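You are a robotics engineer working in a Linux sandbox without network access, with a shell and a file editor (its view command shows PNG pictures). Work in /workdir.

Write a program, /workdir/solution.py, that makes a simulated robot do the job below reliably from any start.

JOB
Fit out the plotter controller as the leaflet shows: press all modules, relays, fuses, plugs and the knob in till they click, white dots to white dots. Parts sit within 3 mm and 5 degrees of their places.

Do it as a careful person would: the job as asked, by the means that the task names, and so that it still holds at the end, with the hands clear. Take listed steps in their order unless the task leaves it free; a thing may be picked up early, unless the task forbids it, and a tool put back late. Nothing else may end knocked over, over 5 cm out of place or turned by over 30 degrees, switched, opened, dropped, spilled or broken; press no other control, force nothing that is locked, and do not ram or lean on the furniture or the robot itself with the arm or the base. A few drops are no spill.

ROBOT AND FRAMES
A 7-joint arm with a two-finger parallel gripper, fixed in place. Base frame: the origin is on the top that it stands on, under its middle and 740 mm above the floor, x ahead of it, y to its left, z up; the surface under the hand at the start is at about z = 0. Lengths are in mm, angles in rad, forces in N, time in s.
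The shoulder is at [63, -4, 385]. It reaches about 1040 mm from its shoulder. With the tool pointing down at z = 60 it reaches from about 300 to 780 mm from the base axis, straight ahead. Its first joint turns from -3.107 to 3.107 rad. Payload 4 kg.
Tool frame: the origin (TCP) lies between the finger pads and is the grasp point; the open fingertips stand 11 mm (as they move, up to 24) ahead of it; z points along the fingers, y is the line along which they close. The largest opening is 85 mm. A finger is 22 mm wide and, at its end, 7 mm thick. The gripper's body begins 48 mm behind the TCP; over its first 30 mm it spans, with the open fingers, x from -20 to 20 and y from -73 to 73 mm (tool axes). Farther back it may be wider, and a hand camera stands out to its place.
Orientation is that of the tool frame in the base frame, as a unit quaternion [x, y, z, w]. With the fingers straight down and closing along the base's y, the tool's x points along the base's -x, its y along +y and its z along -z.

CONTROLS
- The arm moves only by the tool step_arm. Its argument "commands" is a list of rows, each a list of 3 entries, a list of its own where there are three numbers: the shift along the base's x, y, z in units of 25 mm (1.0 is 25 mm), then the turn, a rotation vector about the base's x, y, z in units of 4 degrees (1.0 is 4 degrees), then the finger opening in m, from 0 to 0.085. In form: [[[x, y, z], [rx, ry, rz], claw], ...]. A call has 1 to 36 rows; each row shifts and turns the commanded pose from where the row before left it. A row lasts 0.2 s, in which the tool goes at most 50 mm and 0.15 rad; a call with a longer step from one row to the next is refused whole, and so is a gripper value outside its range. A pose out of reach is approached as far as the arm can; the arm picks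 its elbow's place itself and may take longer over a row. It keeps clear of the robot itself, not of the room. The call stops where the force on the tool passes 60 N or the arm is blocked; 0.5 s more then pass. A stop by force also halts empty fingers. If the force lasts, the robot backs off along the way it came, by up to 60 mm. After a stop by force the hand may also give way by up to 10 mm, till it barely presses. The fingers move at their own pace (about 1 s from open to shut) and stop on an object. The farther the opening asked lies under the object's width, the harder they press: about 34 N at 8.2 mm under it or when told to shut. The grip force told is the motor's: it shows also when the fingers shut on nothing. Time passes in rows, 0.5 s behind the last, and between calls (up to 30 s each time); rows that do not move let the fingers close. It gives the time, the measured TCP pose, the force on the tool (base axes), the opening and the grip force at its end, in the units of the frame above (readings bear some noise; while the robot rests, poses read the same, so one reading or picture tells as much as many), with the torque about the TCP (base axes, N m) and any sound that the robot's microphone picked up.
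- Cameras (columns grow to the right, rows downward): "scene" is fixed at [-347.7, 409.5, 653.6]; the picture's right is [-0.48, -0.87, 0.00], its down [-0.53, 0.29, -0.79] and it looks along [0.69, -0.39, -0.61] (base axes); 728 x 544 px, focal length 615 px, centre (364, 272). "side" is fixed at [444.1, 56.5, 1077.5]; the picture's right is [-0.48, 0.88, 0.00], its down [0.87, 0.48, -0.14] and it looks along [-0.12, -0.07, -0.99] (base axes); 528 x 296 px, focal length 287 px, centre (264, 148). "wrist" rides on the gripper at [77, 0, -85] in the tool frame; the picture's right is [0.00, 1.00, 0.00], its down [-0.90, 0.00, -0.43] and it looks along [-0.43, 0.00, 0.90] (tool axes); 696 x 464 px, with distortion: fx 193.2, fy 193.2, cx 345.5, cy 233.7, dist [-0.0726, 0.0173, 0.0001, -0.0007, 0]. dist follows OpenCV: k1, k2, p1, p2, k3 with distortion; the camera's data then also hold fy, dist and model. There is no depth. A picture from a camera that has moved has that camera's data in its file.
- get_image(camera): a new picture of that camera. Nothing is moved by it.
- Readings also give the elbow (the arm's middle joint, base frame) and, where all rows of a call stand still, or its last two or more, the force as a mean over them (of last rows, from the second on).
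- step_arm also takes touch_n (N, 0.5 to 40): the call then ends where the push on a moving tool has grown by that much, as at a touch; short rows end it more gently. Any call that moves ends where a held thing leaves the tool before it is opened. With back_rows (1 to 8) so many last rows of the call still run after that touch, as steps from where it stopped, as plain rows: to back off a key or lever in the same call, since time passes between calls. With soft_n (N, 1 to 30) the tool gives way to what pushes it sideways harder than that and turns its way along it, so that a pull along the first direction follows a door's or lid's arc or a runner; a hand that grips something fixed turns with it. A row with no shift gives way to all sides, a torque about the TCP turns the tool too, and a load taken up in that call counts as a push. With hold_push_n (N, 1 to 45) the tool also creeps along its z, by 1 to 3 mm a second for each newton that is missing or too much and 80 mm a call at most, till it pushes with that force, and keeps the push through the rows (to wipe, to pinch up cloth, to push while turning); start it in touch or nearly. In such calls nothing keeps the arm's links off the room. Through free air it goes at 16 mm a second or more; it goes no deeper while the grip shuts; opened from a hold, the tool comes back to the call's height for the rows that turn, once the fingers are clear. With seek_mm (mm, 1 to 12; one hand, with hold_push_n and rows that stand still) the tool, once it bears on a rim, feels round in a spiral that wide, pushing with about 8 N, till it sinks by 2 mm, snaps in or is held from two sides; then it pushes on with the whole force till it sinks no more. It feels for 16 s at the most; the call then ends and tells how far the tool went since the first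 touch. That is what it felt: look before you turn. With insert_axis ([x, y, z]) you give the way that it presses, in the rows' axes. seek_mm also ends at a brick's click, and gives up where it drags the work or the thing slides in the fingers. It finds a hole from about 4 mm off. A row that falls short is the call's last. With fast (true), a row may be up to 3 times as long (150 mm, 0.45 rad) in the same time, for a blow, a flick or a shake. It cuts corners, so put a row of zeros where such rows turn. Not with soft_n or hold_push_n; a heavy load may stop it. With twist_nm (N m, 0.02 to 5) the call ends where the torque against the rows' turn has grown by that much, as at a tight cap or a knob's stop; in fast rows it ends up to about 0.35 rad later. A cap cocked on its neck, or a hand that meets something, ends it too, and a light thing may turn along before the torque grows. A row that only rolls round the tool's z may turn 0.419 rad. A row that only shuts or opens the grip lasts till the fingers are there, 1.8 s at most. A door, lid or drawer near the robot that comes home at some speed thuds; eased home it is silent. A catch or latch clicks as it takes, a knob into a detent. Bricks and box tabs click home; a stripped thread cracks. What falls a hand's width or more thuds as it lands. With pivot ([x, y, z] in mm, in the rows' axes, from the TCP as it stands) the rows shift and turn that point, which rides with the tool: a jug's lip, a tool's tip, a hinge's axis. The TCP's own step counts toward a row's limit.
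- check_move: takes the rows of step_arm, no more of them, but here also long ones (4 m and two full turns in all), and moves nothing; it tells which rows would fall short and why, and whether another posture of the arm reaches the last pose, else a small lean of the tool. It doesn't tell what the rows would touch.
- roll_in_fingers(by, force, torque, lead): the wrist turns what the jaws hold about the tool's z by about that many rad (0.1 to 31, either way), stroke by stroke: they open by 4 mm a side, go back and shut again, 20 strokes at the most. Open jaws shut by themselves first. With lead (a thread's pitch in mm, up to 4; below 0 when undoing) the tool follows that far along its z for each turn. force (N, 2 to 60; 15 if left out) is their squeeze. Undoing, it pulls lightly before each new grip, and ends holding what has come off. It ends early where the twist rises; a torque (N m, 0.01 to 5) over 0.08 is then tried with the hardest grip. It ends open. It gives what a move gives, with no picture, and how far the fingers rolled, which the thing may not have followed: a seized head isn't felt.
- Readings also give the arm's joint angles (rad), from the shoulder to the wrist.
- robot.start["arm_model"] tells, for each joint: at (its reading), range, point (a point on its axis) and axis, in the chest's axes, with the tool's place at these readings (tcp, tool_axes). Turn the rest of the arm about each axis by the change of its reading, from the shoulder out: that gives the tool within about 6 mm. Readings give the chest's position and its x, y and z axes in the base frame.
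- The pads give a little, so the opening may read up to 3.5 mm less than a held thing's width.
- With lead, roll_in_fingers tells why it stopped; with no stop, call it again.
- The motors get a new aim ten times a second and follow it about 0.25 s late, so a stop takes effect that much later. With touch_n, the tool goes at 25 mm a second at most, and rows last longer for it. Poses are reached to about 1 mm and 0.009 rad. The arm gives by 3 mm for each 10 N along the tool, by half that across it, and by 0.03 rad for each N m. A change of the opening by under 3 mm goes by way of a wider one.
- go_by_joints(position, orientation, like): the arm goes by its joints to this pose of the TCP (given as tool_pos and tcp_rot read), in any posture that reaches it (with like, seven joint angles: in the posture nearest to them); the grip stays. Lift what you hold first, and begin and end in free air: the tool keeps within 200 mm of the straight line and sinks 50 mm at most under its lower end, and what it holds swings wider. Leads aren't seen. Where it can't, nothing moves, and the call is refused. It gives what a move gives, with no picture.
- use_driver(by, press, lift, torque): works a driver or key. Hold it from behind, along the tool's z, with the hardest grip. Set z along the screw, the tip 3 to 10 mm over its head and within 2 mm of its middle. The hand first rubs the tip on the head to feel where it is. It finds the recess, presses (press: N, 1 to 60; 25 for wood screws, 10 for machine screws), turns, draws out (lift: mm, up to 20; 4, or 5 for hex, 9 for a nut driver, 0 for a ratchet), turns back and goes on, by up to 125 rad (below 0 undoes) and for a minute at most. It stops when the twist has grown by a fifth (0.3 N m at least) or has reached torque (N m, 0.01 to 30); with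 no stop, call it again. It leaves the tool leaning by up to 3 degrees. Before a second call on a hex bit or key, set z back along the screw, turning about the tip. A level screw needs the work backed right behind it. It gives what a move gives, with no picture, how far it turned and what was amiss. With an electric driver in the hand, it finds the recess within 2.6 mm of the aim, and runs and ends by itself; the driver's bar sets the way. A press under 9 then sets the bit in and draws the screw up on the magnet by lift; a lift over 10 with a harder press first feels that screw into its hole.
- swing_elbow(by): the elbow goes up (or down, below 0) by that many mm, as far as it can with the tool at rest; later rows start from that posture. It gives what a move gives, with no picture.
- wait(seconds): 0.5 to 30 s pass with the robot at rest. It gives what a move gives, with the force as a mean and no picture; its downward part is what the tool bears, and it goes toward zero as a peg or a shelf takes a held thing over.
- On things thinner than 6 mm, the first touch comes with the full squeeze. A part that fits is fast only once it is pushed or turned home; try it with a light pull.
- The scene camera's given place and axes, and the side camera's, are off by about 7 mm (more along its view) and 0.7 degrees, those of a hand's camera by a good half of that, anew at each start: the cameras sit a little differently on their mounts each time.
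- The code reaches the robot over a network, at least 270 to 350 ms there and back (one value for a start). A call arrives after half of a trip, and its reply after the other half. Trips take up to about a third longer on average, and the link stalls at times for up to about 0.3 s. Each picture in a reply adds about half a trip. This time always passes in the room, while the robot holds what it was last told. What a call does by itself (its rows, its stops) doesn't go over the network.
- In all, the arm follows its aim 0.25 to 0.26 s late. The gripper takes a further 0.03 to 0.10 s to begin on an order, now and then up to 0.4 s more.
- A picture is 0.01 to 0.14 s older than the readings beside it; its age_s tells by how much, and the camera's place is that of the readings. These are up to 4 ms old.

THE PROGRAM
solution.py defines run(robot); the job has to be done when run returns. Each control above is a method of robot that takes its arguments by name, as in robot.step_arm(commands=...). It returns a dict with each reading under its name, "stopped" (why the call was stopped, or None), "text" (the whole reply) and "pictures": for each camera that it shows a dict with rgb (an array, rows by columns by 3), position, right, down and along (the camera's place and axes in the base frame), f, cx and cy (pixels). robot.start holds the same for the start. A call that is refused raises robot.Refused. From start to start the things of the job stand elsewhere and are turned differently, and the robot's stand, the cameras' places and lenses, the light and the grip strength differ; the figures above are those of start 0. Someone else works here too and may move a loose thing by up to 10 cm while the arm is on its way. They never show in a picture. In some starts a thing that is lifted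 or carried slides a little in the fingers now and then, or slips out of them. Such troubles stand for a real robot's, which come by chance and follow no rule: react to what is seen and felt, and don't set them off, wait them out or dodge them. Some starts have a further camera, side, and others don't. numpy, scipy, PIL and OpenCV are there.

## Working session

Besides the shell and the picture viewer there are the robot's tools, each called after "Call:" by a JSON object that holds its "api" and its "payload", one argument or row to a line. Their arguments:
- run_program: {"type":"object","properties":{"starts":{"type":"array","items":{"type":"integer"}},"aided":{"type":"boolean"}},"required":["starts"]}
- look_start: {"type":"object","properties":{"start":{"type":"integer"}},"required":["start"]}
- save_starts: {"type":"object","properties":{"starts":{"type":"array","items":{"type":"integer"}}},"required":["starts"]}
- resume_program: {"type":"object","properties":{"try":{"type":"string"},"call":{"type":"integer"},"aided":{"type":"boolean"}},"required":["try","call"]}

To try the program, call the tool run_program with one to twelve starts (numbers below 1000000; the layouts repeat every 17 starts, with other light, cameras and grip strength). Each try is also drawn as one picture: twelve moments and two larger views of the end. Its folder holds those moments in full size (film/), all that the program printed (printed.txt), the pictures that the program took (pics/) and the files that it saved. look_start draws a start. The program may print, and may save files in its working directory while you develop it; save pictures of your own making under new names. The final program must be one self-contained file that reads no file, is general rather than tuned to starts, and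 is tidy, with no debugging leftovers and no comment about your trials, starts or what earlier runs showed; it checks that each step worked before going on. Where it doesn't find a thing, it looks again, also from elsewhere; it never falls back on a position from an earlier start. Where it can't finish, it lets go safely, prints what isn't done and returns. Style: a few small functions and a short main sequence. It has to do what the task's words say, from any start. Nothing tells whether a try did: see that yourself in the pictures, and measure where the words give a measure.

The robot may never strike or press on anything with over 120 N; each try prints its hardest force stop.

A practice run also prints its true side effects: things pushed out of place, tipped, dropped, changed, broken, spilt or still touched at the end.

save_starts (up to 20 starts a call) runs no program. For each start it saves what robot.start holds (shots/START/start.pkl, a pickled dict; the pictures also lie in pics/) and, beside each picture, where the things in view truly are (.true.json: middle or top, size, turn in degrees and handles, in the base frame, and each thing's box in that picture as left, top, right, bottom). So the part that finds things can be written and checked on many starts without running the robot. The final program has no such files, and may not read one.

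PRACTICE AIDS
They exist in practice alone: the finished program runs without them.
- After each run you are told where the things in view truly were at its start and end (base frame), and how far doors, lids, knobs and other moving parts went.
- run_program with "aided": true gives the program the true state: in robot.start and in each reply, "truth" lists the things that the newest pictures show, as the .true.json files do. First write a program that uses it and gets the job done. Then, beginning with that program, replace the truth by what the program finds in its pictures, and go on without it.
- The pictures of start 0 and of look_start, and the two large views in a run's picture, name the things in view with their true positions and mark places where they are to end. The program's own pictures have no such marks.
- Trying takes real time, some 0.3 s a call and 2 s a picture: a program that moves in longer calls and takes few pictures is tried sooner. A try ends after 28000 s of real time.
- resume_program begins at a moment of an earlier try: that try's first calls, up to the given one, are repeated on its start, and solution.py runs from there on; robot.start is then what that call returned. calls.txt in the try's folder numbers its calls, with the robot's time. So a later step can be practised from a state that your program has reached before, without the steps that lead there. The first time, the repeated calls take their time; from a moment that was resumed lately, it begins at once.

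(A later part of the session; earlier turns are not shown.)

```bash
cd /workdir; cat src/g_bench.py src/h_grasp.py
```

```text
# ---------------------------------------------------------------- the bench and what is on it

class Bench:
    """What is known about the workplace, and the ways to look at it. Its frame starts at the bin and at the leaflet."""

    def __init__(self, arm):
        self.arm, self.loose, self.fitted, self.trays = arm, [], [], []
        self.furniture, self.board, self.frame = [], None, None
        self.board_views, self.last_seen, self.unseen = [], None, None

    def things(self, without=None):
        """The models and poses of what lies on the table."""
        things = [(part.kind.model, part.pose) for part in self.loose + self.fitted if part is not without]
        return things + list(zip(TRAYS, self.trays)) + ([] if self.board is None else [(BOARD, self.board)])

    def obstacles(self, without=None, margin=1.0):
        boxes = STAND.boxes() + TABLE.boxes()
        for model, pose in self.furniture:
            boxes += model.hull(pose, 4 * min(margin, 1)) if model is LEAFLET else model.boxes(pose, min(margin, 1) * (4 - 3 * Z))
        for model, pose in self.things(without):
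            boxes += model.boxes(pose, 0 if model is BOARD else margin * (1 - np.abs(pose[2, :3])))
        return boxes

    def look(self, without=None):
        view = self.arm.look()
        view.things += self.things(without)
        view.mask(STAND, np.eye(4))
        return view

    def look_at(self, target, distance, slant, earlier=()):
        """A view of the target from about that far and that slant, and from another side than the earlier views."""
        arm, solid = self.arm, self.obstacles()
        obstacles = solid + self.unseen
        yaw, tilt, bearing, zenith, stretch = grid(range(0, 360, 20), (-35, -20, 0, 20), (-90, -40, 0, 40, 90, 180),
                                                   (10, 25, 40, 55), (1, 1.25, 1.6, 2.1, 3)).T
        toward = (turn(Z, yaw + bearing) @ turn(Y, -zenith))[:, :3, 2]
        axes = (turn(Z, yaw) @ turn(Y, tilt) @ POINTING_DOWN)[:, :3, :3]
        eyes = target + distance * stretch[:, None] * toward
        poses = make_pose(axes, eyes - axes @ arm.mount[:3, 3])
        right, down, along = np.einsum('ni,nij->jn', -toward, axes @ arm.mount[:3, :3])
        costs = 4 * np.log(stretch) + np.abs(zenith - slant) / 25 + np.abs(bearing) / 200
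        for view in earlier:
            costs += 4 * np.exp(-(np.linalg.norm(toward - unit(view.camera[:3, 3] - target), axis=1) * 45 / slant) ** 2)
        rows = np.flatnonzero((np.abs(right) < 0.7 * along) & (down > -0.75 * along) & (down < 0.02 * along))
        for some in np.array_split(rows[np.argsort(costs[rows])], 25):
            sight = target + np.linspace(0.3, 1, 15)[:, None, None] * (eyes[some] - target)
            some = some[((obstacles + TRUNK).gaps(arm.hand(), poses[some], 15) >= 15) & (solid.distances(sight).min((0, 2)) > 8)]
            strains, postures = arm.kinematics.postures(poses[some, None], obstacles, arm.joints)
            total = costs[some] + strains + 0.5 * np.abs(postures - arm.joints).max(1)
            for best in np.argsort(total)[:min(2, np.isfinite(total).sum())]:
                with contextlib.suppress(NoWay):
                    arm.travel(poses[some[best]], postures[best], obstacles)
                    return self.look()
        raise NoWay('no place to look from')

    def look_over(self, targets, distance, slant, vary=False):
        """Views of those targets that can be seen; with vary, each from another side."""
        views = []
        for target in targets:
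            with contextlib.suppress(NoWay):
                views.append(self.look_at(target, distance, slant, views if vary else ()))
        if not views:
            raise NoWay('no place to look from')
        return views

    def place_furniture(self, views, workplace):
        leaflet = find_leaflet(views, workplace)
        corner = find_bin(views, leaflet)
        self.frame = leaflet @ shift(apply(inverse(leaflet), [corner[:3, 3]])[0] * X)
        self.furniture = [(LEAFLET, leaflet @ LEAFLET_LEAN), (LEAFLET_STAND, leaflet), (BIN, corner),
                          (WALLS, make_pose(leaflet[:3, :3], corner[:3, 3]))]
        self.trays = [find_tray(views, near) for near in workplace @ TRAY_PLACES]

    def explore(self):
        """Finds the furniture, the trays and the board, and calibrates the hand's camera on the board's marks."""
        arm, self.unseen = self.arm, TABLE.boxes(shift(290 * Z))
        first = self.look()
        arm.glide(make_pose(arm.aim[:3, :3], SHOULDER + 380 * unit((arm.pose[:3, 3] - SHOULDER) * (1, 1, 0))), pace=30)
        scene = View(arm.robot.get_image(camera='scene')['pictures']['scene'])
        scene.mask(Model(STAND.solids[:3]), np.eye(4))
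        workplace = find_workplace([scene, first, self.look()])
        self.furniture = [(WALLS, workplace @ shift((-450, -180, 0)))]
        views = self.look_over(apply(workplace, [-280 * X, 280 * X, 0 * X]), 450, 10)
        workplace = find_workplace([scene] + views)
        self.board = find_board(views, workplace)
        self.place_furniture(views, workplace)
        self.unseen = TABLE.boxes(shift(30 * Z))
        self.board_views = self.look_over(apply(self.board, BOARD_SIGHTS), 140, 30, vary=True)
        board, mount, marks = fit_marks(self.board_views, self.board, arm.mount, calibrate=True)
        if len(marks) < 30:
            raise Setback('the board was not found')
        self.board, arm.mount, gains = board, mount, white_balance(views, self.furniture[0][1])
        for view in views + self.board_views:
            view.camera, view.rgb = view.tool @ mount, view.rgb * gains
        arm.gains = arm.gains * gains
        self.place_furniture(views, workplace)

    def check_board(self, view):
        """Makes sure of the board's pose, looking further if this view does not bear it out; tells whether it did."""
        board, _, marks = fit_marks([view], self.board, self.arm.mount)
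        if len(marks) >= 5 and np.abs(apply(board, marks) - apply(self.board, marks)).max() < 1.2:
            return True
        views = self.look_over(apply(self.board, BOARD_SIGHTS[::2]), 170, 20, vary=True)
        board, _, marks = fit_marks(views, self.board, self.arm.mount)
        if len(marks) < 14:
            board, _, marks = fit_marks(views, find_board(views, self.board), self.arm.mount)
        if len(marks) < 14:
            raise Setback('the board was not found')
        move, self.board = board @ inverse(self.board), board
        for part in self.fitted:
            part.pose = move @ part.pose
        for view in self.board_views:
            view.tool, view.camera = move @ view.tool, move @ view.camera
        return False

    def missing(self, colour):
        known = [part.kind for part in self.loose + self.fitted]
        return [kind for kind in LEAFLET_ORDER if kind.colour == colour and known.count(kind) < len(kind.places)]

    def next_part(self, kind):
        """A loose part of this kind: the one that was just put down, or else the one that has waited longest."""
        parts = [part for part in self.loose if part.kind is kind]
        if not parts:
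            raise Setback(f'no {kind.name} was found')
        self.loose.sort(key=lambda part: part is not parts[-1])
        return parts[-1]

    def lose(self, part):
        """Forgets where the part lies, as it is about to be touched."""
        self.loose.remove(part)
        self.last_seen = part.middle

    def is_taken(self, spot, colour):
        """Whether a known part accounts for that colour at the spot."""
        return any(part.kind.model.hull(part.pose).distances(spot)[0] < (9 if colour in (part.kind.colour, 'black') else -2)
                   for part in self.loose + self.fitted)

    def off_board(self, views):
        """The views without the board and the furniture."""
        views = [copy.copy(view) for view in views]
        for view, (model, pose) in itertools.product(views, self.furniture + [(BOARD, self.board)]):
            view.mask(model, pose)
        for view, part in itertools.product(views, self.fitted):
            view.mask(part.kind.model, part.pose)
        return views

    def inspect(self, spot, colour):
        """The part that best explains a spot of that colour, looked at closely and, while in doubt, from more sides."""
        beyond = BOARD_BASE.hull(self.board).distances(spot * (1, 1, 0) + 10 * Z)[0]
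        floors = [0] * int(beyond > -8) + [PCB, PCB + 15] * int(beyond < 0)
        views = self.look_over([spot] * 3, 100, 35, vary=True)
        if beyond > 0:
            closer = spots(self.off_board(views), shift(spot * (1, 1, 0)), ((-60, 61), (-60, 61), (4, 21)))
            spot = min((point for _, hue, point in closer if hue == colour and np.linalg.norm(point - spot) < 28),
                       key=lambda point: np.linalg.norm(point - spot), default=spot)
        kinds = [kind for kind in LEAFLET_ORDER if kind.colour == colour]
        part, floor = max(((recognise(kind, views, spot, floor), floor) for kind in kinds for floor in floors),
                          key=lambda pair: pair[0].match)
        with contextlib.suppress(NoWay):
            while len(views) < 5 and part.match > 0.3 and not part.sure:
                views.append(self.look_at(part.middle, 100, 45, views))
                part = recognise(part.kind, views, part.middle, floor)
        return part

    def note(self, part):
        """Adds the part to the loose ones, if it is one that is missing and there is room for it where it seems to be."""
        gap = self.obstacles(margin=0).gaps(part.kind.model.boxes(), part.pose[None], 1)[0]
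        if part.kind in self.missing(part.kind.colour) and not self.is_taken(part.middle, None) and (
                part.match > 0.68 or part.match > 0.38 and gap > -2.5):
            self.loose.insert(0, part)

    def follow_up(self, found, colours):
        """Inspects the spots until no part of these colours is missing; doubtful finds count last."""
        for colour in colours:
            doubtful = []
            for spot in [spot for _, hue, spot in found if hue == colour and not self.is_taken(spot, colour)][:8]:
                if self.missing(colour) and not self.is_taken(spot, colour):
                    with contextlib.suppress(NoWay):
                        part = self.inspect(spot, colour)
                        (self.note if part.sure else doubtful.append)(part)
            for part in sorted(doubtful, key=lambda part: -part.match):
                self.note(part)

    def search_table(self, colours):
        views = self.look_over(apply(self.frame, SURVEY + np.random.uniform(-50, 50, 3) * (1, 1, 0)), 250, 15)
        for number, model in enumerate(TRAYS):
            tray = find_tray(views, self.trays[number])
            nearest = sorted(views, key=lambda view: np.linalg.norm((view.camera - tray)[:3, 3]))[:4]
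            self.trays[number] = refine(model, tray, [Patch(view, tray[:3, 3], 220, 2) for view in nearest], FLAT, (2,) * 6)[0]
        self.follow_up(spots(self.off_board(views), self.frame, ((0, 1070), (-570, 170), (4, 21))), colours)

    def search_near(self, colour, point):
        frame = shift(point * (1, 1, 0))
        views = self.look_over(apply(frame, [60 * X, 60 * Y, -40 * (X + Y)]), 220, 15)
        self.follow_up(spots(self.off_board(views), frame, ((-170, 171), (-170, 171), (4, 21))), [colour])

    def search_board(self, colour):
        """Looks for a part that fell onto the board, from the places where it was seen empty."""
        views, before = [], []
        self.check_board(self.look_at(self.board[:3, 3], 170, 20))
        for earlier in self.board_views:
            with contextlib.suppress(NoWay):
                self.arm.travel(earlier.tool, earlier.joints, self.obstacles() + self.unseen)
                views, before = views + [self.look()], before + [earlier]
        for view, part in itertools.product(views, self.fitted):
            view.mask(part.kind.model, part.pose)
        if views:
            self.follow_up(spots(views, self.board, ((-140, 141), (-105, 106), (12, 45)), before), [colour])

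    def search(self, kind):
        """Looks for a part that is not accounted for: where one was last seen, on the board, then everywhere."""
        self.arm.set_fingers(85)
        if self.last_seen is not None:
            self.search_near(kind.colour, self.last_seen)
        if kind in self.missing(kind.colour):
            self.search_board(kind.colour)
        if kind in self.missing(kind.colour):
            self.search_table([kind.colour])

    def seats(self, kind):
        """The poses in which a part of this kind may still be fitted."""
        poses = [self.board @ shift((*place, PCB + kind.seat)) for place in kind.places]
        return [pose @ turn(Z, spin) for pose in poses for spin in kind.spins
                if all(np.linalg.norm((part.pose - pose)[:3, 3]) > 8 for part in self.fitted)]


# ---------------------------------------------------------------- choosing a grasp

HOVER = shift(45 * Z)
SWEEP = 7.0
STEEPEST = 76


@dataclass
class Grasp:
    """The tool's pose in the part's frame, and the part's width between the pads."""
    hold: np.ndarray
    width: float


@dataclass
class Nudge:
    """Poses of the shut hand with its tip on the part or behind it, and the shift that slides it along its floor."""
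    starts: np.ndarray
    stroke: np.ndarray
    floor: float
    outcome: Part


def lean_of(rise):
    """By how much the tool leans from pointing straight down, for the upward part of its z."""
    return np.degrees(np.arccos(np.clip(-rise, -1, 1)))


@functools.cache
def holds(kind):
    """All ways to hold a part by its first solid or further handles: tool poses, widths, areas under a pad, costs."""
    found = []
    half_turn, pitch, side, depth = grid((0, 180), np.arange(-180, 180, 7.5), range(-12, 13, 2), np.arange(-14, 9, 0.7)).T
    for (_, spans, _), axis in itertools.product((kind.model.solids[0], *kind.more_handles), (0, 1)):
        middle, size = spans.mean(1), np.ptp(spans, axis=1)
        tips = shift(middle) @ turn(Z, half_turn + 90 * (1 - axis)) @ turn(Y, 180 + pitch) @ shift(np.c_[side, 0 * side, depth])
        face = apply(inverse(tips), middle + size * np.insert(grid(row(12, 1 / 12), row(12, 1 / 12)), axis, 0, 1))
        area = (np.clip(11.5 - np.abs(face[..., 0]), 0, 1) * np.clip(0.5 - face[..., 2], 0, 1)).mean(1) * size.prod() / size[axis]
        poses, good = tips @ shift(-tip_reach(size[axis]) * Z), area > 20
        proud = [solid for solid in kind.model.solids if np.abs(solid[1][axis] - middle[axis]).max() > size[axis] / 2 + 0.6]
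        if proud:
            good[good] = Model(proud).boxes().gaps(Model(hand_model(size[axis]).solids[:2]).boxes(), poses[good], 1) >= 1
        costs = 12 / np.sqrt(area + 1) + np.abs(side) / 20
        found.append([each[good] for each in (poses, np.full(len(area), size[axis]), area, costs)])
    return [np.concatenate(each) for each in zip(*found)]


def access(arm, poses, hand, obstacles):
    """For each pose, the cost of coming straight down to it (inf if it cannot be done) and the posture above it."""
    costs, postures = np.full(len(poses), np.inf), np.zeros((len(poses), 7))
    span, gaps = np.linalg.norm(wrist_of(poses), axis=1), np.full(len(poses), 4.0)
    rows = np.flatnonzero((lean_of(poses[:, 2, 2]) < STEEPEST) & (span > 250) & (span < UPPER_ARM + FOREARM))
    for lift in (0, 12, 45):
        gaps[rows] = np.minimum(gaps[rows], obstacles.gaps(hand, shift(lift * Z) @ poses[rows], 4))
        rows = rows[gaps[rows] > 0.8]
    strains, postures[rows] = arm.kinematics.postures(np.stack([HOVER @ poses[rows], poses[rows]], 1), obstacles, arm.joints)
    costs[rows] = 0.4 * strains + 0.5 / gaps[rows] + lean_of(poses[rows, 2, 2]) / 50
    return costs, postures


def choose_grasp(arm, part, goals, obstacles, firm=False):
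    """The best Grasp, if there is one, to carry the part to one of the goals; a firm one will do for pressing it in."""
    poses, widths, areas, costs = holds(part.kind)
    ends = part.pose @ turn(Z, part.kind.spins), np.reshape(goals, (-1, 4, 4))
    first, last = (lean_of(choices[:, 2, :3] @ poses[:, :3, 2].T).min(0, initial=180) for choices in ends)
    usable = (first < STEEPEST) & ((last < 32) & (areas > 35) if firm else last < STEEPEST)
    bounds = np.where(usable, costs + (first + last) / 50 + 0.6, np.inf)
    best, least = None, np.inf
    for some, width in itertools.product(np.array_split(np.argsort(bounds), 60 * np.arange(1, 30) ** 2), np.unique(widths)):
        rows = some[(widths[some] == width) & (bounds[some] < least)]
        totals = costs[rows]
        for choices in ends:
            if len(rows):
                extra, _ = access(arm, (choices @ poses[rows, None]).reshape(-1, 4, 4), hand_model(width, SWEEP).boxes(), obstacles)
                totals = totals + extra.reshape(len(rows), -1).min(1)
                rows, totals = rows[totals < least], totals[totals < least]
        if len(rows):
            best, least = Grasp(poses[rows[totals.argmin()]], width), totals.min()
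    return best


def openness(points, obstacles):
    """How easily the hand gets at things that lie at these points, which are all on one level."""
    near, tall = (obstacles.above(level).distances(points).min(1) for level in (points[0, 2] + 1, 50))
    strain = np.abs(np.hypot(*(points - SHOULDER)[:, :2].T) - 480)
    return np.minimum(near, 60) + np.minimum(tall, 200) / 5 - strain / 6 - 2 * np.maximum(strain - 260, 0)


def free_spots(bench, obstacles):
    """Two open places on the table or a tray, where the hand can lean any way."""
    areas = [apply(bench.frame, grid(range(60, 1000, 15), range(-460, 0, 15), [0]))]
    areas += [apply(tray, grid(range(-85, 86, 15), range(-90, 91, 15), [TRAY_TOP])) for tray in bench.trays]
    points = np.concatenate(areas)
    scores = np.concatenate([openness(area, obstacles) for area in areas]) - np.linalg.norm(points - bench.arm.pose[:3, 3], axis=1) / 40
    best = points[scores.argmax()]
    return [best, points[(scores - 100 * (np.linalg.norm(points - best, axis=1) < 150)).argmax()]]


def lay_bys(bench, kind, obstacles):
    """Lists of poses to put a part down in for a new grasp, from the most useful to the least."""
    model, places = kind.model, free_spots(bench, obstacles)
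    sides = [rest for rest in kind.rests if sum(rest) % 180]
    if (0, 0) in kind.rests:
        yield ways_to_lie(model, [(0, 0)], places, 30)
        lean, lying = 52.5, np.array(ways_to_lie(model, sides, places, 30))
    else:
        # A fuse cannot stand. Lying on top of a fitted driver, it can be taken from the side with the whole of the pads.
        tops = [apply(part.pose, [(0, 2.5, 21.8)])[0] for part in bench.fitted if part.kind is DRIVER] or places
        lean, lying = 67.5, np.array(ways_to_lie(model, sides, tops, 15)) @ shift(-2.7 * Z)
    tools = (shift(apply(lying, [model.spans[0].mean(1)])[:, 0] + 5 * Z) @ turn(Z, heading(lying[:, :3, 2]))
             @ turn(Y, lean) @ POINTING_DOWN @ shift(-22 * Z))
    yield lying[np.isfinite(access(bench.arm, tools, hand_model(np.ptp(model.spans[0, 0]), SWEEP).boxes(), obstacles)[0])]
    yield ways_to_lie(model, sides, places, 30)
    yield ways_to_lie(model, [(180, 0)], places, 30)


def ways_out(part, foot, obstacles):
    """Shifts by which the part can slide along its floor, those that lead furthest into the open first."""
    shifts = np.arange(0, 151, 3)[:, None, None] * turn(Z, np.arange(0, 360, 5))[:, :3, 0]
    good = obstacles.distances(foot - Z + shifts + 6 * unit(shifts)).min(2) < 0
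    for level in (foot[2] + 1, foot[2] + 12):
        gaps = obstacles.above(level).gaps(part.kind.model.boxes(part.pose), shift(shifts.reshape(-1, 3)), 1.5)
        good &= gaps.reshape(good.shape) > gaps[0] - 0.3
    shifts = shifts[2:][np.logical_and.accumulate(good[2:])]
    if len(shifts):
        shifts = shifts[np.argsort(-openness(foot + shifts, obstacles) + np.random.uniform(0, 3, len(shifts)))]
    return shifts[np.sort(np.unique(shifts // 20, return_index=True, axis=0)[1])]


def nudges(arm, part, obstacles):
    """The Nudges that the arm can make. Mostly, a flat part is first tried from above and a tall one from behind."""
    model, hand, pads = part.kind.model, hand_model(0).boxes(), Model(hand_model(0).solids[:2]).hull()
    solids, lifts = model.boxes(part.pose), shift(np.arange(1.5, 48, 2)[:, None] * Z)
    low, high = heights(solids.poses, solids.halves)
    foot = np.r_[part.middle[:2], min((0, TRAY_TOP, PCB), key=lambda level: abs(low.min() - level))]
    yaw, pitch, roll = grid(range(0, 360, 10), range(-60, 61, 10), range(-60, 61, 10)).T
    spins = turn(Z, yaw) @ turn(Y, pitch) @ turn(X, roll) @ POINTING_DOWN
    tools = shift(foot) @ spins @ shift(np.sign(spins[:, 2, :3].round(3)) * (11, 7, tip_reach(0)))
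    costs, _ = access(arm, shift((high.max() - foot[2]) * Z) @ tools, hand, obstacles)
    tools = tools[np.argsort(costs)[:min(80, np.isfinite(costs).sum())]]
    for back in np.roll([model.radius / 4, model.radius + 10], (high.max() - foot[2] > 11) + (np.random.random() < 0.2)):
        for way in ways_out(part, foot, obstacles):
            starts = lifts[:, None] @ shift(-back * unit(way)) @ tools
            clear = solids.gaps(pads, starts.reshape(-1, 4, 4), 1).reshape(starts.shape[:2]) > 0
            starts, stroke = starts[clear.argmax(0), np.arange(len(tools))], way + back / 4 * unit(way)
            for moved in shift(np.linspace(0, stroke, 2 + int(np.linalg.norm(stroke) / 20))):
                starts = starts[np.isfinite(access(arm, moved @ starts, hand, obstacles)[0])]
            if len(starts):
                yield Nudge(starts, stroke, foot[2], Part(part.kind, shift(way) @ part.pose))


def choose_nudge(arm, part, obstacles):
    """A Nudge after which the part can be grasped, or else the one that leads furthest into the open."""
    first = None
    for nudge in nudges(arm, part, obstacles):
        first = first or nudge
        if choose_grasp(arm, nudge.outcome, [nudge.outcome.pose], obstacles):
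            return nudge
    if not first:
        raise NoWay(f'no way to get at the {part.kind.name}')
    return first
```

```bash
cd /workdir; cat src/i_job.py; cat dev/hooks.py dev/trace.py; cat viz.py
```

```text
# ---------------------------------------------------------------- handling the parts

class Fitter:
    """Picks parts up, puts them down, slides them and presses them in."""

    def __init__(self, bench):
        self.bench, self.arm = bench, bench.arm
        self.grasp, self.taken_from, self.setbacks = None, None, 0

    def hover(self, tools, hand, without=None):
        """Takes the hand above the handiest of these poses, and returns its index."""
        costs, postures = access(self.arm, tools, hand.boxes(), self.bench.obstacles(without))
        for best in np.argsort(costs)[:min(4, np.isfinite(costs).sum())]:
            with contextlib.suppress(NoWay):
                self.arm.travel(HOVER @ tools[best], postures[best], self.bench.obstacles() + self.bench.unseen)
                return best
        raise NoWay('the place is out of reach')

    def hover_part(self, poses, without=None):
        """The same for poses of the part in its grasp; returns the chosen one."""
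        tools = np.reshape(poses, (-1, 4, 4)) @ self.grasp.hold
        return poses[self.hover(tools, hand_model(self.grasp.width, SWEEP), without)]

    def confirm(self, part, pose):
        """Checks from close by that the part still lies there, and returns its pose put right."""
        model = part.kind.model
        patches = [Patch(self.bench.look(), part.middle, model.radius + 8, 0.5)]
        found, _ = refine(model, pose, patches, FLAT[:2], (1.5, 1, 1, 0.7, 0.7, 0.5))
        before, after = (match_of(model, each, patches) for each in (pose, found))
        correction = (found - pose)[:3, 3] * np.clip(4 * (after - before), 0.3, 1)
        if after + outline_match(model, found, patches) < 0.7 - 0.15 * self.setbacks or np.linalg.norm(correction) > 3:
            raise Setback(f'the {part.kind.name} is no longer where it was')
        return shift(correction) @ pose

    def pick_up(self, part, grasp):
        arm, model, self.grasp = self.arm, part.kind.model, grasp
        arm.set_fingers(grasp.width + SWEEP + 0.5)
        pose = self.hover_part(part.pose @ turn(Z, part.kind.spins), part)
        self.bench.lose(part)
        arm.glide(shift(25 * Z) @ pose @ grasp.hold, touch_n=6)
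        pose = self.taken_from = self.confirm(part, pose)
        arm.settle(pose @ grasp.hold, touch_n=6)
        if np.linalg.norm(step_between(arm.pose, pose @ grasp.hold)[:3]) > 2:
            raise Setback('the fingers met something')
        arm.set_fingers(0)
        miss = apply(inverse(arm.pose) @ pose, [model.middle]) - apply(inverse(grasp.hold), [model.middle])
        if arm.opening < 2.5:
            raise Setback(f'the fingers missed the {part.kind.name}')
        square = part.sure and -3.5 < arm.opening - grasp.width < 2.2
        arm.held = Part(part.kind, shift(miss[0] * (1, 0, 1)) @ inverse(grasp.hold), float(square))
        arm.glide(shift(6 * Z) @ arm.aim, rest=3)
        if arm.force[2] < -2:
            arm.glide(shift(-6 * Z) @ arm.aim)
            arm.held = None
            raise Setback('the fingers caught something else')
        arm.glide(shift(-6 * Z) @ HOVER @ arm.aim)

    def let_go(self):
        """Opens the fingers if they are shut, and lifts them if they are low."""
        arm = self.arm
        arm.held = None
        if arm.asked == 0 and arm.opening > 1:
            arm.set_fingers(arm.opening + SWEEP - 0.5)
        if arm.pose[2, 3] < 130:
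            arm.glide(above := HOVER @ arm.aim)
            if arm.stopped:
                arm.glide(above)

    def put_down(self, goals):
        arm, part = self.arm, self.arm.held
        pose = self.hover_part(goals)
        arm.settle(shift(8 * Z) @ pose @ inverse(part.pose), touch_n=6)
        arm.glide(shift(-14 * Z) @ arm.aim, pace=0.8, touch_n=2.5)
        miss = step_between(pose, arm.pose @ part.pose)[:3]
        self.bench.last_seen = pose[:3, 3]
        if part.sure and abs(miss[2]) < 2.5:
            self.bench.loose.append(Part(part.kind, shift(miss * (1, 1, 0)) @ pose))
        self.let_go()

    def slide(self, part):
        """Slides the part toward open space with a fingertip."""
        arm, nudge = self.arm, choose_nudge(self.arm, part, self.bench.obstacles(part))
        arm.set_fingers(0)
        start = nudge.starts[self.hover(nudge.starts, hand_model(0), part)]
        self.bench.lose(part)
        arm.settle(shift(6 * Z) @ start, pace=3, touch_n=4)
        arm.glide(shift(-13 * Z) @ arm.aim, pace=0.8, touch_n=2)
        pads = hand_model(0).boxes(start)
        on_top = heights(pads.poses, pads.halves)[0].min() > nudge.floor + 2.5
        arm.glide(shift((-1 if on_top else 2) * Z) @ arm.aim)
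        arm.glide(shift(nudge.stroke) @ arm.aim, pace=2.5, touch_n=8)
        self.bench.last_seen = (part.middle + nudge.outcome.middle) / 2
        self.let_go()

    def push_home(self, part, seat):
        """Pushes the held part down into its seat, and feels for the socket if it does not click."""
        arm, stroke, clicks = self.arm, part.kind.socket.high[2] - part.kind.seat + 3, self.arm.clicks
        arm.settle(shift(stroke * Z) @ seat @ inverse(part.pose), touch_n=8)
        arm.glide(shift(-(stroke + 9) * Z) @ arm.aim, pace=1.0, touch_n=20)
        if arm.clicks == clicks:
            arm.glide(shift(4 * Z) @ arm.aim)
            arm.send([np.zeros(6)] * 20, hold_push_n=22, seek_mm=4, insert_axis=[0, 0, -1])
            arm.aim = arm.pose
        if arm.clicks == clicks and arm.stopped:
            arm.glide(shift(-9 * Z) @ arm.aim, pace=1.0, touch_n=14)

    def press_in(self):
        arm, bench, part = self.arm, self.bench, self.arm.held
        if not part.sure:
            raise Setback(f'the {part.kind.name} sits askew in the fingers')
        seat = self.hover_part(bench.seats(part.kind))
        if not bench.check_board(bench.look()):
            seat = self.hover_part(bench.seats(part.kind))
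        clicks = arm.clicks
        with contextlib.suppress(Setback):
            self.push_home(part, seat)
        if arm.clicks == clicks:
            raise Setback(f'the {part.kind.name} ' + ('did not click' if arm.held else 'slipped out over its socket'))
        bench.fitted.append(Part(part.kind, seat))
        self.setbacks = 0
        self.let_go()

    def put_aside(self):
        """Puts the held part down wherever that can be done; it will be looked at anew."""
        arm, bench = self.arm, self.bench
        arm.held.match = 0
        arm.glide(HOVER @ arm.aim)
        for goals in [*lay_bys(bench, arm.held.kind, bench.obstacles()), [self.taken_from]]:
            with contextlib.suppress(NoWay):
                return self.put_down(goals)
        arm.glide(shift(-arm.pose[2, 3] * Z) @ arm.aim, touch_n=3)
        self.let_go()

    def recover(self):
        """After a setback: gets the hand empty and clear."""
        for _ in range(4):
            self.bench.last_seen = self.arm.pose[:3, 3]
            with contextlib.suppress(Setback):
                return self.put_aside() if self.arm.held else self.let_go()

    def advance(self, part):
        """Fits the part or, if no grasp allows that, moves it to where it is easier to take."""
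        bench, obstacles = self.bench, self.bench.obstacles(part, 1 + self.setbacks % 3)
        if part.sure and (grasp := choose_grasp(self.arm, part, bench.seats(part.kind), obstacles, firm=True)):
            self.pick_up(part, grasp)
            return self.press_in()
        for goals in lay_bys(bench, part.kind, obstacles):
            if grasp := choose_grasp(self.arm, part, goals, obstacles):
                self.pick_up(part, grasp)
                return self.put_down(goals)
        self.slide(part)

    def fit_all(self, kind):
        """Fills the sockets of this kind, as far as it can."""
        bench, self.setbacks = self.bench, 0
        for _ in range(10 + 6 * len(kind.places)):
            if not bench.seats(kind) or self.setbacks > 6:
                return
            try:
                if kind in bench.missing(kind.colour):
                    bench.search(kind)
                self.advance(bench.next_part(kind))
            except Setback as setback:
                print(setback)
                self.setbacks += 1
                self.recover()


def survey(bench):
    """Finds the workplace and the parts; tells whether it could."""
    for _ in range(3):
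        try:
            bench.explore()
            bench.search_table([*HUES, 'black'])
            return True
        except Setback as setback:
            print(setback)
    return False


def run(robot):
    bench = Bench(Arm(robot))
    if survey(bench):
        fitter = Fitter(bench)
        for kind in LEAFLET_ORDER:
            fitter.fit_all(kind)
    bench.arm.glide(shift(60 * Z) @ bench.arm.aim)
    for kind in LEAFLET_ORDER:
        if lacking := len(kind.places) - sum(part.kind is kind for part in bench.fitted):
            print(f'Not fitted: {lacking} x {kind.name}')

import pickle as _pk, time as _time, traceback as _tb
np.set_printoptions(precision=2, suppress=True, linewidth=200)
_T0=_time.time()
def log(*a):
    with open('log.txt','a') as f: f.write(' '.join(map(str,a))+'\n')
class Spy:
    """wraps the robot: logs calls, saves pictures"""
    def __init__(s,robot):
        s.r=robot;s.start=robot.start;s.Refused=robot.Refused;s.n=0;s.k=0;s.last=robot.start;s.tag='';s.truth=robot.start.get('truth',[])
        globals()['SPY']=s
    def __getattr__(s,name):
        def call(**kw):
            s.k+=1
            try: r=getattr(s.r,name)(**kw)
            except s.Refused as e:
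                log(f'    #{s.k}',name,'REFUSED',e,{k:np.round(v,2) for k,v in kw.items() if k!='commands'});raise
            s.truth=r.get('truth',s.truth)
            if name=='get_image':
                d=dict(r);d['state']={k:v for k,v in s.last.items() if k not in('pictures','truth','arm_model')};d['tag']=s.tag;d['call']=s.k
                d['pictures']={c:{k:v for k,v in p.items() if k!='rgb'} for c,p in r['pictures'].items()}
                _pk.dump(d,open(f'shot{s.n:03d}.pkl','wb'));log(f'    #{s.k} shot {s.n}',s.tag);s.n+=1
            elif 'tool_pos' in r:
                s.last=r
                extra=[l for l in r['text'].split('\n') if l.split(':')[0] not in('time','tool_pos','tcp_rot','ft_force','mean force','torque','grip_width','finger_force','joint angles','elbow','chest position','chest axes',"joints allow a turn about the tool's z of")]
                o={k:v for k,v in kw.items() if k not in('commands','position','orientation','like')}
                dq=f"dq {np.abs(np.array(r['joint angles'])-kw['like']).max():.2f} q {np.array(r['joint angles'])}" if 'like' in kw else f"d {np.sum([c[0] for c in kw['commands']],0)*25} g{kw['commands'][-1][2]*1000:.1f}" if 'commands' in kw else ''
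                log(f'    #{s.k}',name[:4],f"t{r['time']:.0f}/{_time.time()-_T0:.0f}",dq,o or '','->',r['tool_pos'],'F',r.get('mean force',r['ft_force']),'w',r['grip_width'],r['finger_force'],*extra)
            return r
        return call
def xyy(P): return np.r_[P[:2,3],heading(P[:3,0])]
import builtins as _bi
def print(*a): log('!!',*a)
def _wrap(owner,name,before=None,after=None):
    f=getattr(owner,name) if owner else globals()[name]
    def g(*a,**k):
        if before: before(*a,**k)
        t=_time.process_time();r=f(*a,**k)
        if after: after(r,round(_time.process_time()-t,1),*a,**k)
        return r
    setattr(owner,name,g) if owner else globals().__setitem__(name,g)
def _tag(t): SPY.tag=t;log('>>',t)
def _true(p):
    T=[t for t in SPY.truth if 'size' in t and 'centre' in t and max(t['size'])<60]
    if not T: return ''
    t=min(T,key=lambda t:np.linalg.norm(t['centre']-p));return f"TRUE {t['name']} {t['centre']} {t['yaw']} {t['tilt']}" if np.linalg.norm(t['centre']-p)<40 else 'TRUE none'
def _desc(p): return f"{p.kind.name} {p.middle.round(1)} yaw {heading(p.pose[:3,0]):.1f} up {p.pose[2,:3]} m {p.match:.2f} lead {p.lead:.1f}"
def _state(b):
    _pk.dump(dict(board=b.board,trays=b.trays,frame=b.frame,furniture=[p for _,p in b.furniture],mount=b.arm.mount,gains=b.arm.gains,held=b.arm.held and (LEAFLET_ORDER.index(b.arm.held.kind),b.arm.held.pose),
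      **{k:[(LEAFLET_ORDER.index(p.kind),p.pose) for p in getattr(b,k)] for k in('loose','fitted')}),open(f'state{SPY.k:04d}.pkl','wb'))
_wrap(Bench,'explore',lambda s:_tag('explore'),lambda r,t,s:(log('board',xyy(s.board),'mount',step_between(CAMERA_MOUNT,s.arm.mount),'frame',xyy(s.frame),s.arm.gains,t),_state(s)))
_wrap(Bench,'search_table',lambda s,c:_tag('survey'),lambda r,t,s,*a:_state(s))
_wrap(Bench,'search_board',lambda s,c:_tag('boardsearch'))
_wrap(Bench,'inspect',lambda s,p,c:_tag(f'inspect {c} {p.round()}'))
_wrap(None,'recognise',None,lambda r,t,k,v,*a:log('  rec',len(v),_desc(r),t,_true(r.middle)))
_wrap(None,'fit_marks',None,lambda r,t,v,b,*a,**k:log('  marks',len(r[2]),step_between(b,r[0])[[0,1,5]]))
_wrap(None,'choose_grasp',None,lambda r,t,a,p,g,o,firm=False:log('  grasp',firm,len(g),r and (f'{r.width:.1f}',r.hold[:3,2],apply(r.hold,[tip_reach(r.width)*Z])[0]),t))
_wrap(Fitter,'advance',lambda s,p:(_state(s.bench),log('==',_desc(p))))
_wrap(Fitter,'pick_up',lambda s,p,g:_tag('pick '+p.kind.name),lambda r,t,s,p,g:(_state(s.bench),log('  held',s.arm.held.middle)))
_wrap(Bench,'search_near',lambda s,c,p:_tag(f'near {p}'))
_wrap(Fitter,'slide',lambda s,p:_tag('drag'))
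_wrap(None,'choose_nudge',None,lambda r,t,*a:log('  drag',(apply(r.starts[0],[24*Z])[0]-a[1].middle*(1,1,0)).round(),r.stroke,'lean',lean_of(r.starts[0,2,2]).round(),t))
_wrap(Fitter,'confirm',None,lambda r,t,s,p,q:log('  confirm',(r-q)[:2,3]))
_wrap(Fitter,'put_down',lambda s,g:_tag('put'))
_wrap(Fitter,'press_in',lambda s:_tag('press '+s.arm.held.kind.name),lambda r,t,s:log('++ fitted',s.bench.fitted[-1].kind.name))
def _inhand(r,t,s,*a):
    assert _time.time()-_T0<4200,'dev time limit'
    if s.held and SPY.truth:
        P=s.pose@s.held.pose;m=apply(P,[s.held.kind.model.middle])[0];t=min([t for t in SPY.truth if 'size' in t and 'centre' in t] or [dict(centre=0*X,size=[99],tilt=0)],key=lambda t:np.linalg.norm(t['centre']-m)+99*(max(t['size'])>60));d=(t['centre']-m)@s.pose[:3,:3]
        dt=t['tilt']-np.degrees(np.arccos(np.clip(P[2,2],-1,1)))
        if 1.3<np.linalg.norm(d)<22 or abs(dt)>3 and np.linalg.norm(d)<22: log('      SLID',d.round(1),round(dt))
_wrap(Arm,'read',None,_inhand)
_run=run
def run(robot):
    try: _run(Spy(robot))
    except Exception: log('CRASH',_tb.format_exc());raise
    finally: log('cpu',round(_time.process_time()),'real',round(_time.time()-_T0))
from lib import *
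import geo,pickle,glob,time,sys
from mont import mont
np.set_printoptions(precision=2,suppress=True,linewidth=170)
def bgr(v): return np.ascontiguousarray(np.clip(v.rgb if hasattr(v,'rgb') else v,0,255).astype(np.uint8)[...,::-1])
def wire(im,project,boxes,col=(0,0,255),scale=1):
    C=grid((-1,1),(-1,1),(-1,1))
    for P,h in zip(boxes.poses,boxes.halves):
        c=apply(P,C*h)
        for i in range(8):
            for b in (1,2,4):
                if not i&b:
                    px=project(c[i]+np.linspace(0,1,12)[:,None]*(c[i|b]-c[i]))
                    cv2.polylines(im,[np.int32(np.clip((px+.5)*scale-.5,-5000,5000)*16)],False,col,1,cv2.LINE_AA,4)
    return im
def xyy(P): return np.r_[P[:2,3],heading(P[:3,0])]
def load_run(run,s):
    """list of dicts with picture (rgb), state, tag, truth"""
    d=f'/workdir/runs/{run:03d}_start{s}'
    fs=sorted(glob.glob(d+'/shot*.pkl'));ps=[p for p in sorted(glob.glob(d+'/pics/*_wrist.png'),key=lambda p:int(p.split('/')[-1].split('_')[0])) if not p.split('/')[-1].startswith('000_')]
    out=[]
    for i,f in enumerate(fs):
        r=pickle.load(open(f,'rb'));p=r['pictures'].get('wrist')
        if p is None: continue
        if 'rgb' not in p: r['png']=ps[len(out)]
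        r['pic']=p;out.append(r)
    return out
def view_of(r,mount=CAMERA_MOUNT):
    p=dict(r['pic'])
    if 'rgb' not in p: p['rgb']=cv2.imread(r['png'])[...,::-1]
    return View(p,r['state']['grip_width'] if 'state' in r else 85,mount)
class _R:
    def __init__(s,start): s.start=start
def bench_of(run,s,call):
    import types
    fs=sorted(glob.glob(f'/workdir/runs/{run:03d}_start{s}/state*.pkl'));f=[f for f in fs if int(f[-8:-4])<=call][-1];S=pickle.load(open(f,'rb'))
    arm=Arm(_R(pickle.load(open(f'/workdir/shots/{s%17}/start.pkl','rb'))));b=Bench(arm)
    b.board,b.trays,b.frame=S['board'],S['trays'],S['frame'];b.furniture=list(zip((LEAFLET,LEAFLET_STAND,BIN,WALLS),S['furniture']))
    arm.mount,arm.gains=S['mount'],S['gains'];b.unseen=TABLE.boxes(shift(30*Z))
    b.loose,b.fitted=([Part(LEAFLET_ORDER[k],p) for k,p in S[n]] for n in('loose','fitted'))
    if S['held']: arm.held=Part(LEAFLET_ORDER[S['held'][0]],S['held'][1])
    return b
def topview(b,centre,half=80,px=400,extra=()):
    im=np.full((px,px,3),255,np.uint8);k=px/2/half
    pr=lambda p:np.c_[(p[:,0]-centre[0])*k+px/2,px/2-(p[:,1]-centre[1])*k]
    wire(im,pr,b.obstacles(margin=0),(90,90,90))
    for p in b.loose: wire(im,pr,p.kind.model.boxes(p.pose),(0,0,255))
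    for e in extra: wire(im,pr,e,(255,0,0))
    return im
def world_bench(s):
    B,T,L,N,parts=pickle.load(open(f'/workdir/tmp/world{s}.pkl','rb'))
    b=Bench(Arm(_R(pickle.load(open(f'/workdir/shots/{s}/start.pkl','rb')))));b.board,b.trays=B,T;b.frame=L@shift(apply(inverse(L),[N[:3,3]])[0]*X)
    b.furniture=[(LEAFLET,L@LEAFLET_LEAN),(LEAFLET_STAND,L),(BIN,N),(WALLS,make_pose(L[:3,:3],N[:3,3]))];b.unseen=TABLE.boxes(shift(30*Z))
    b.loose=[Part(LEAFLET_ORDER[k],p) for k,p in parts];return b
```

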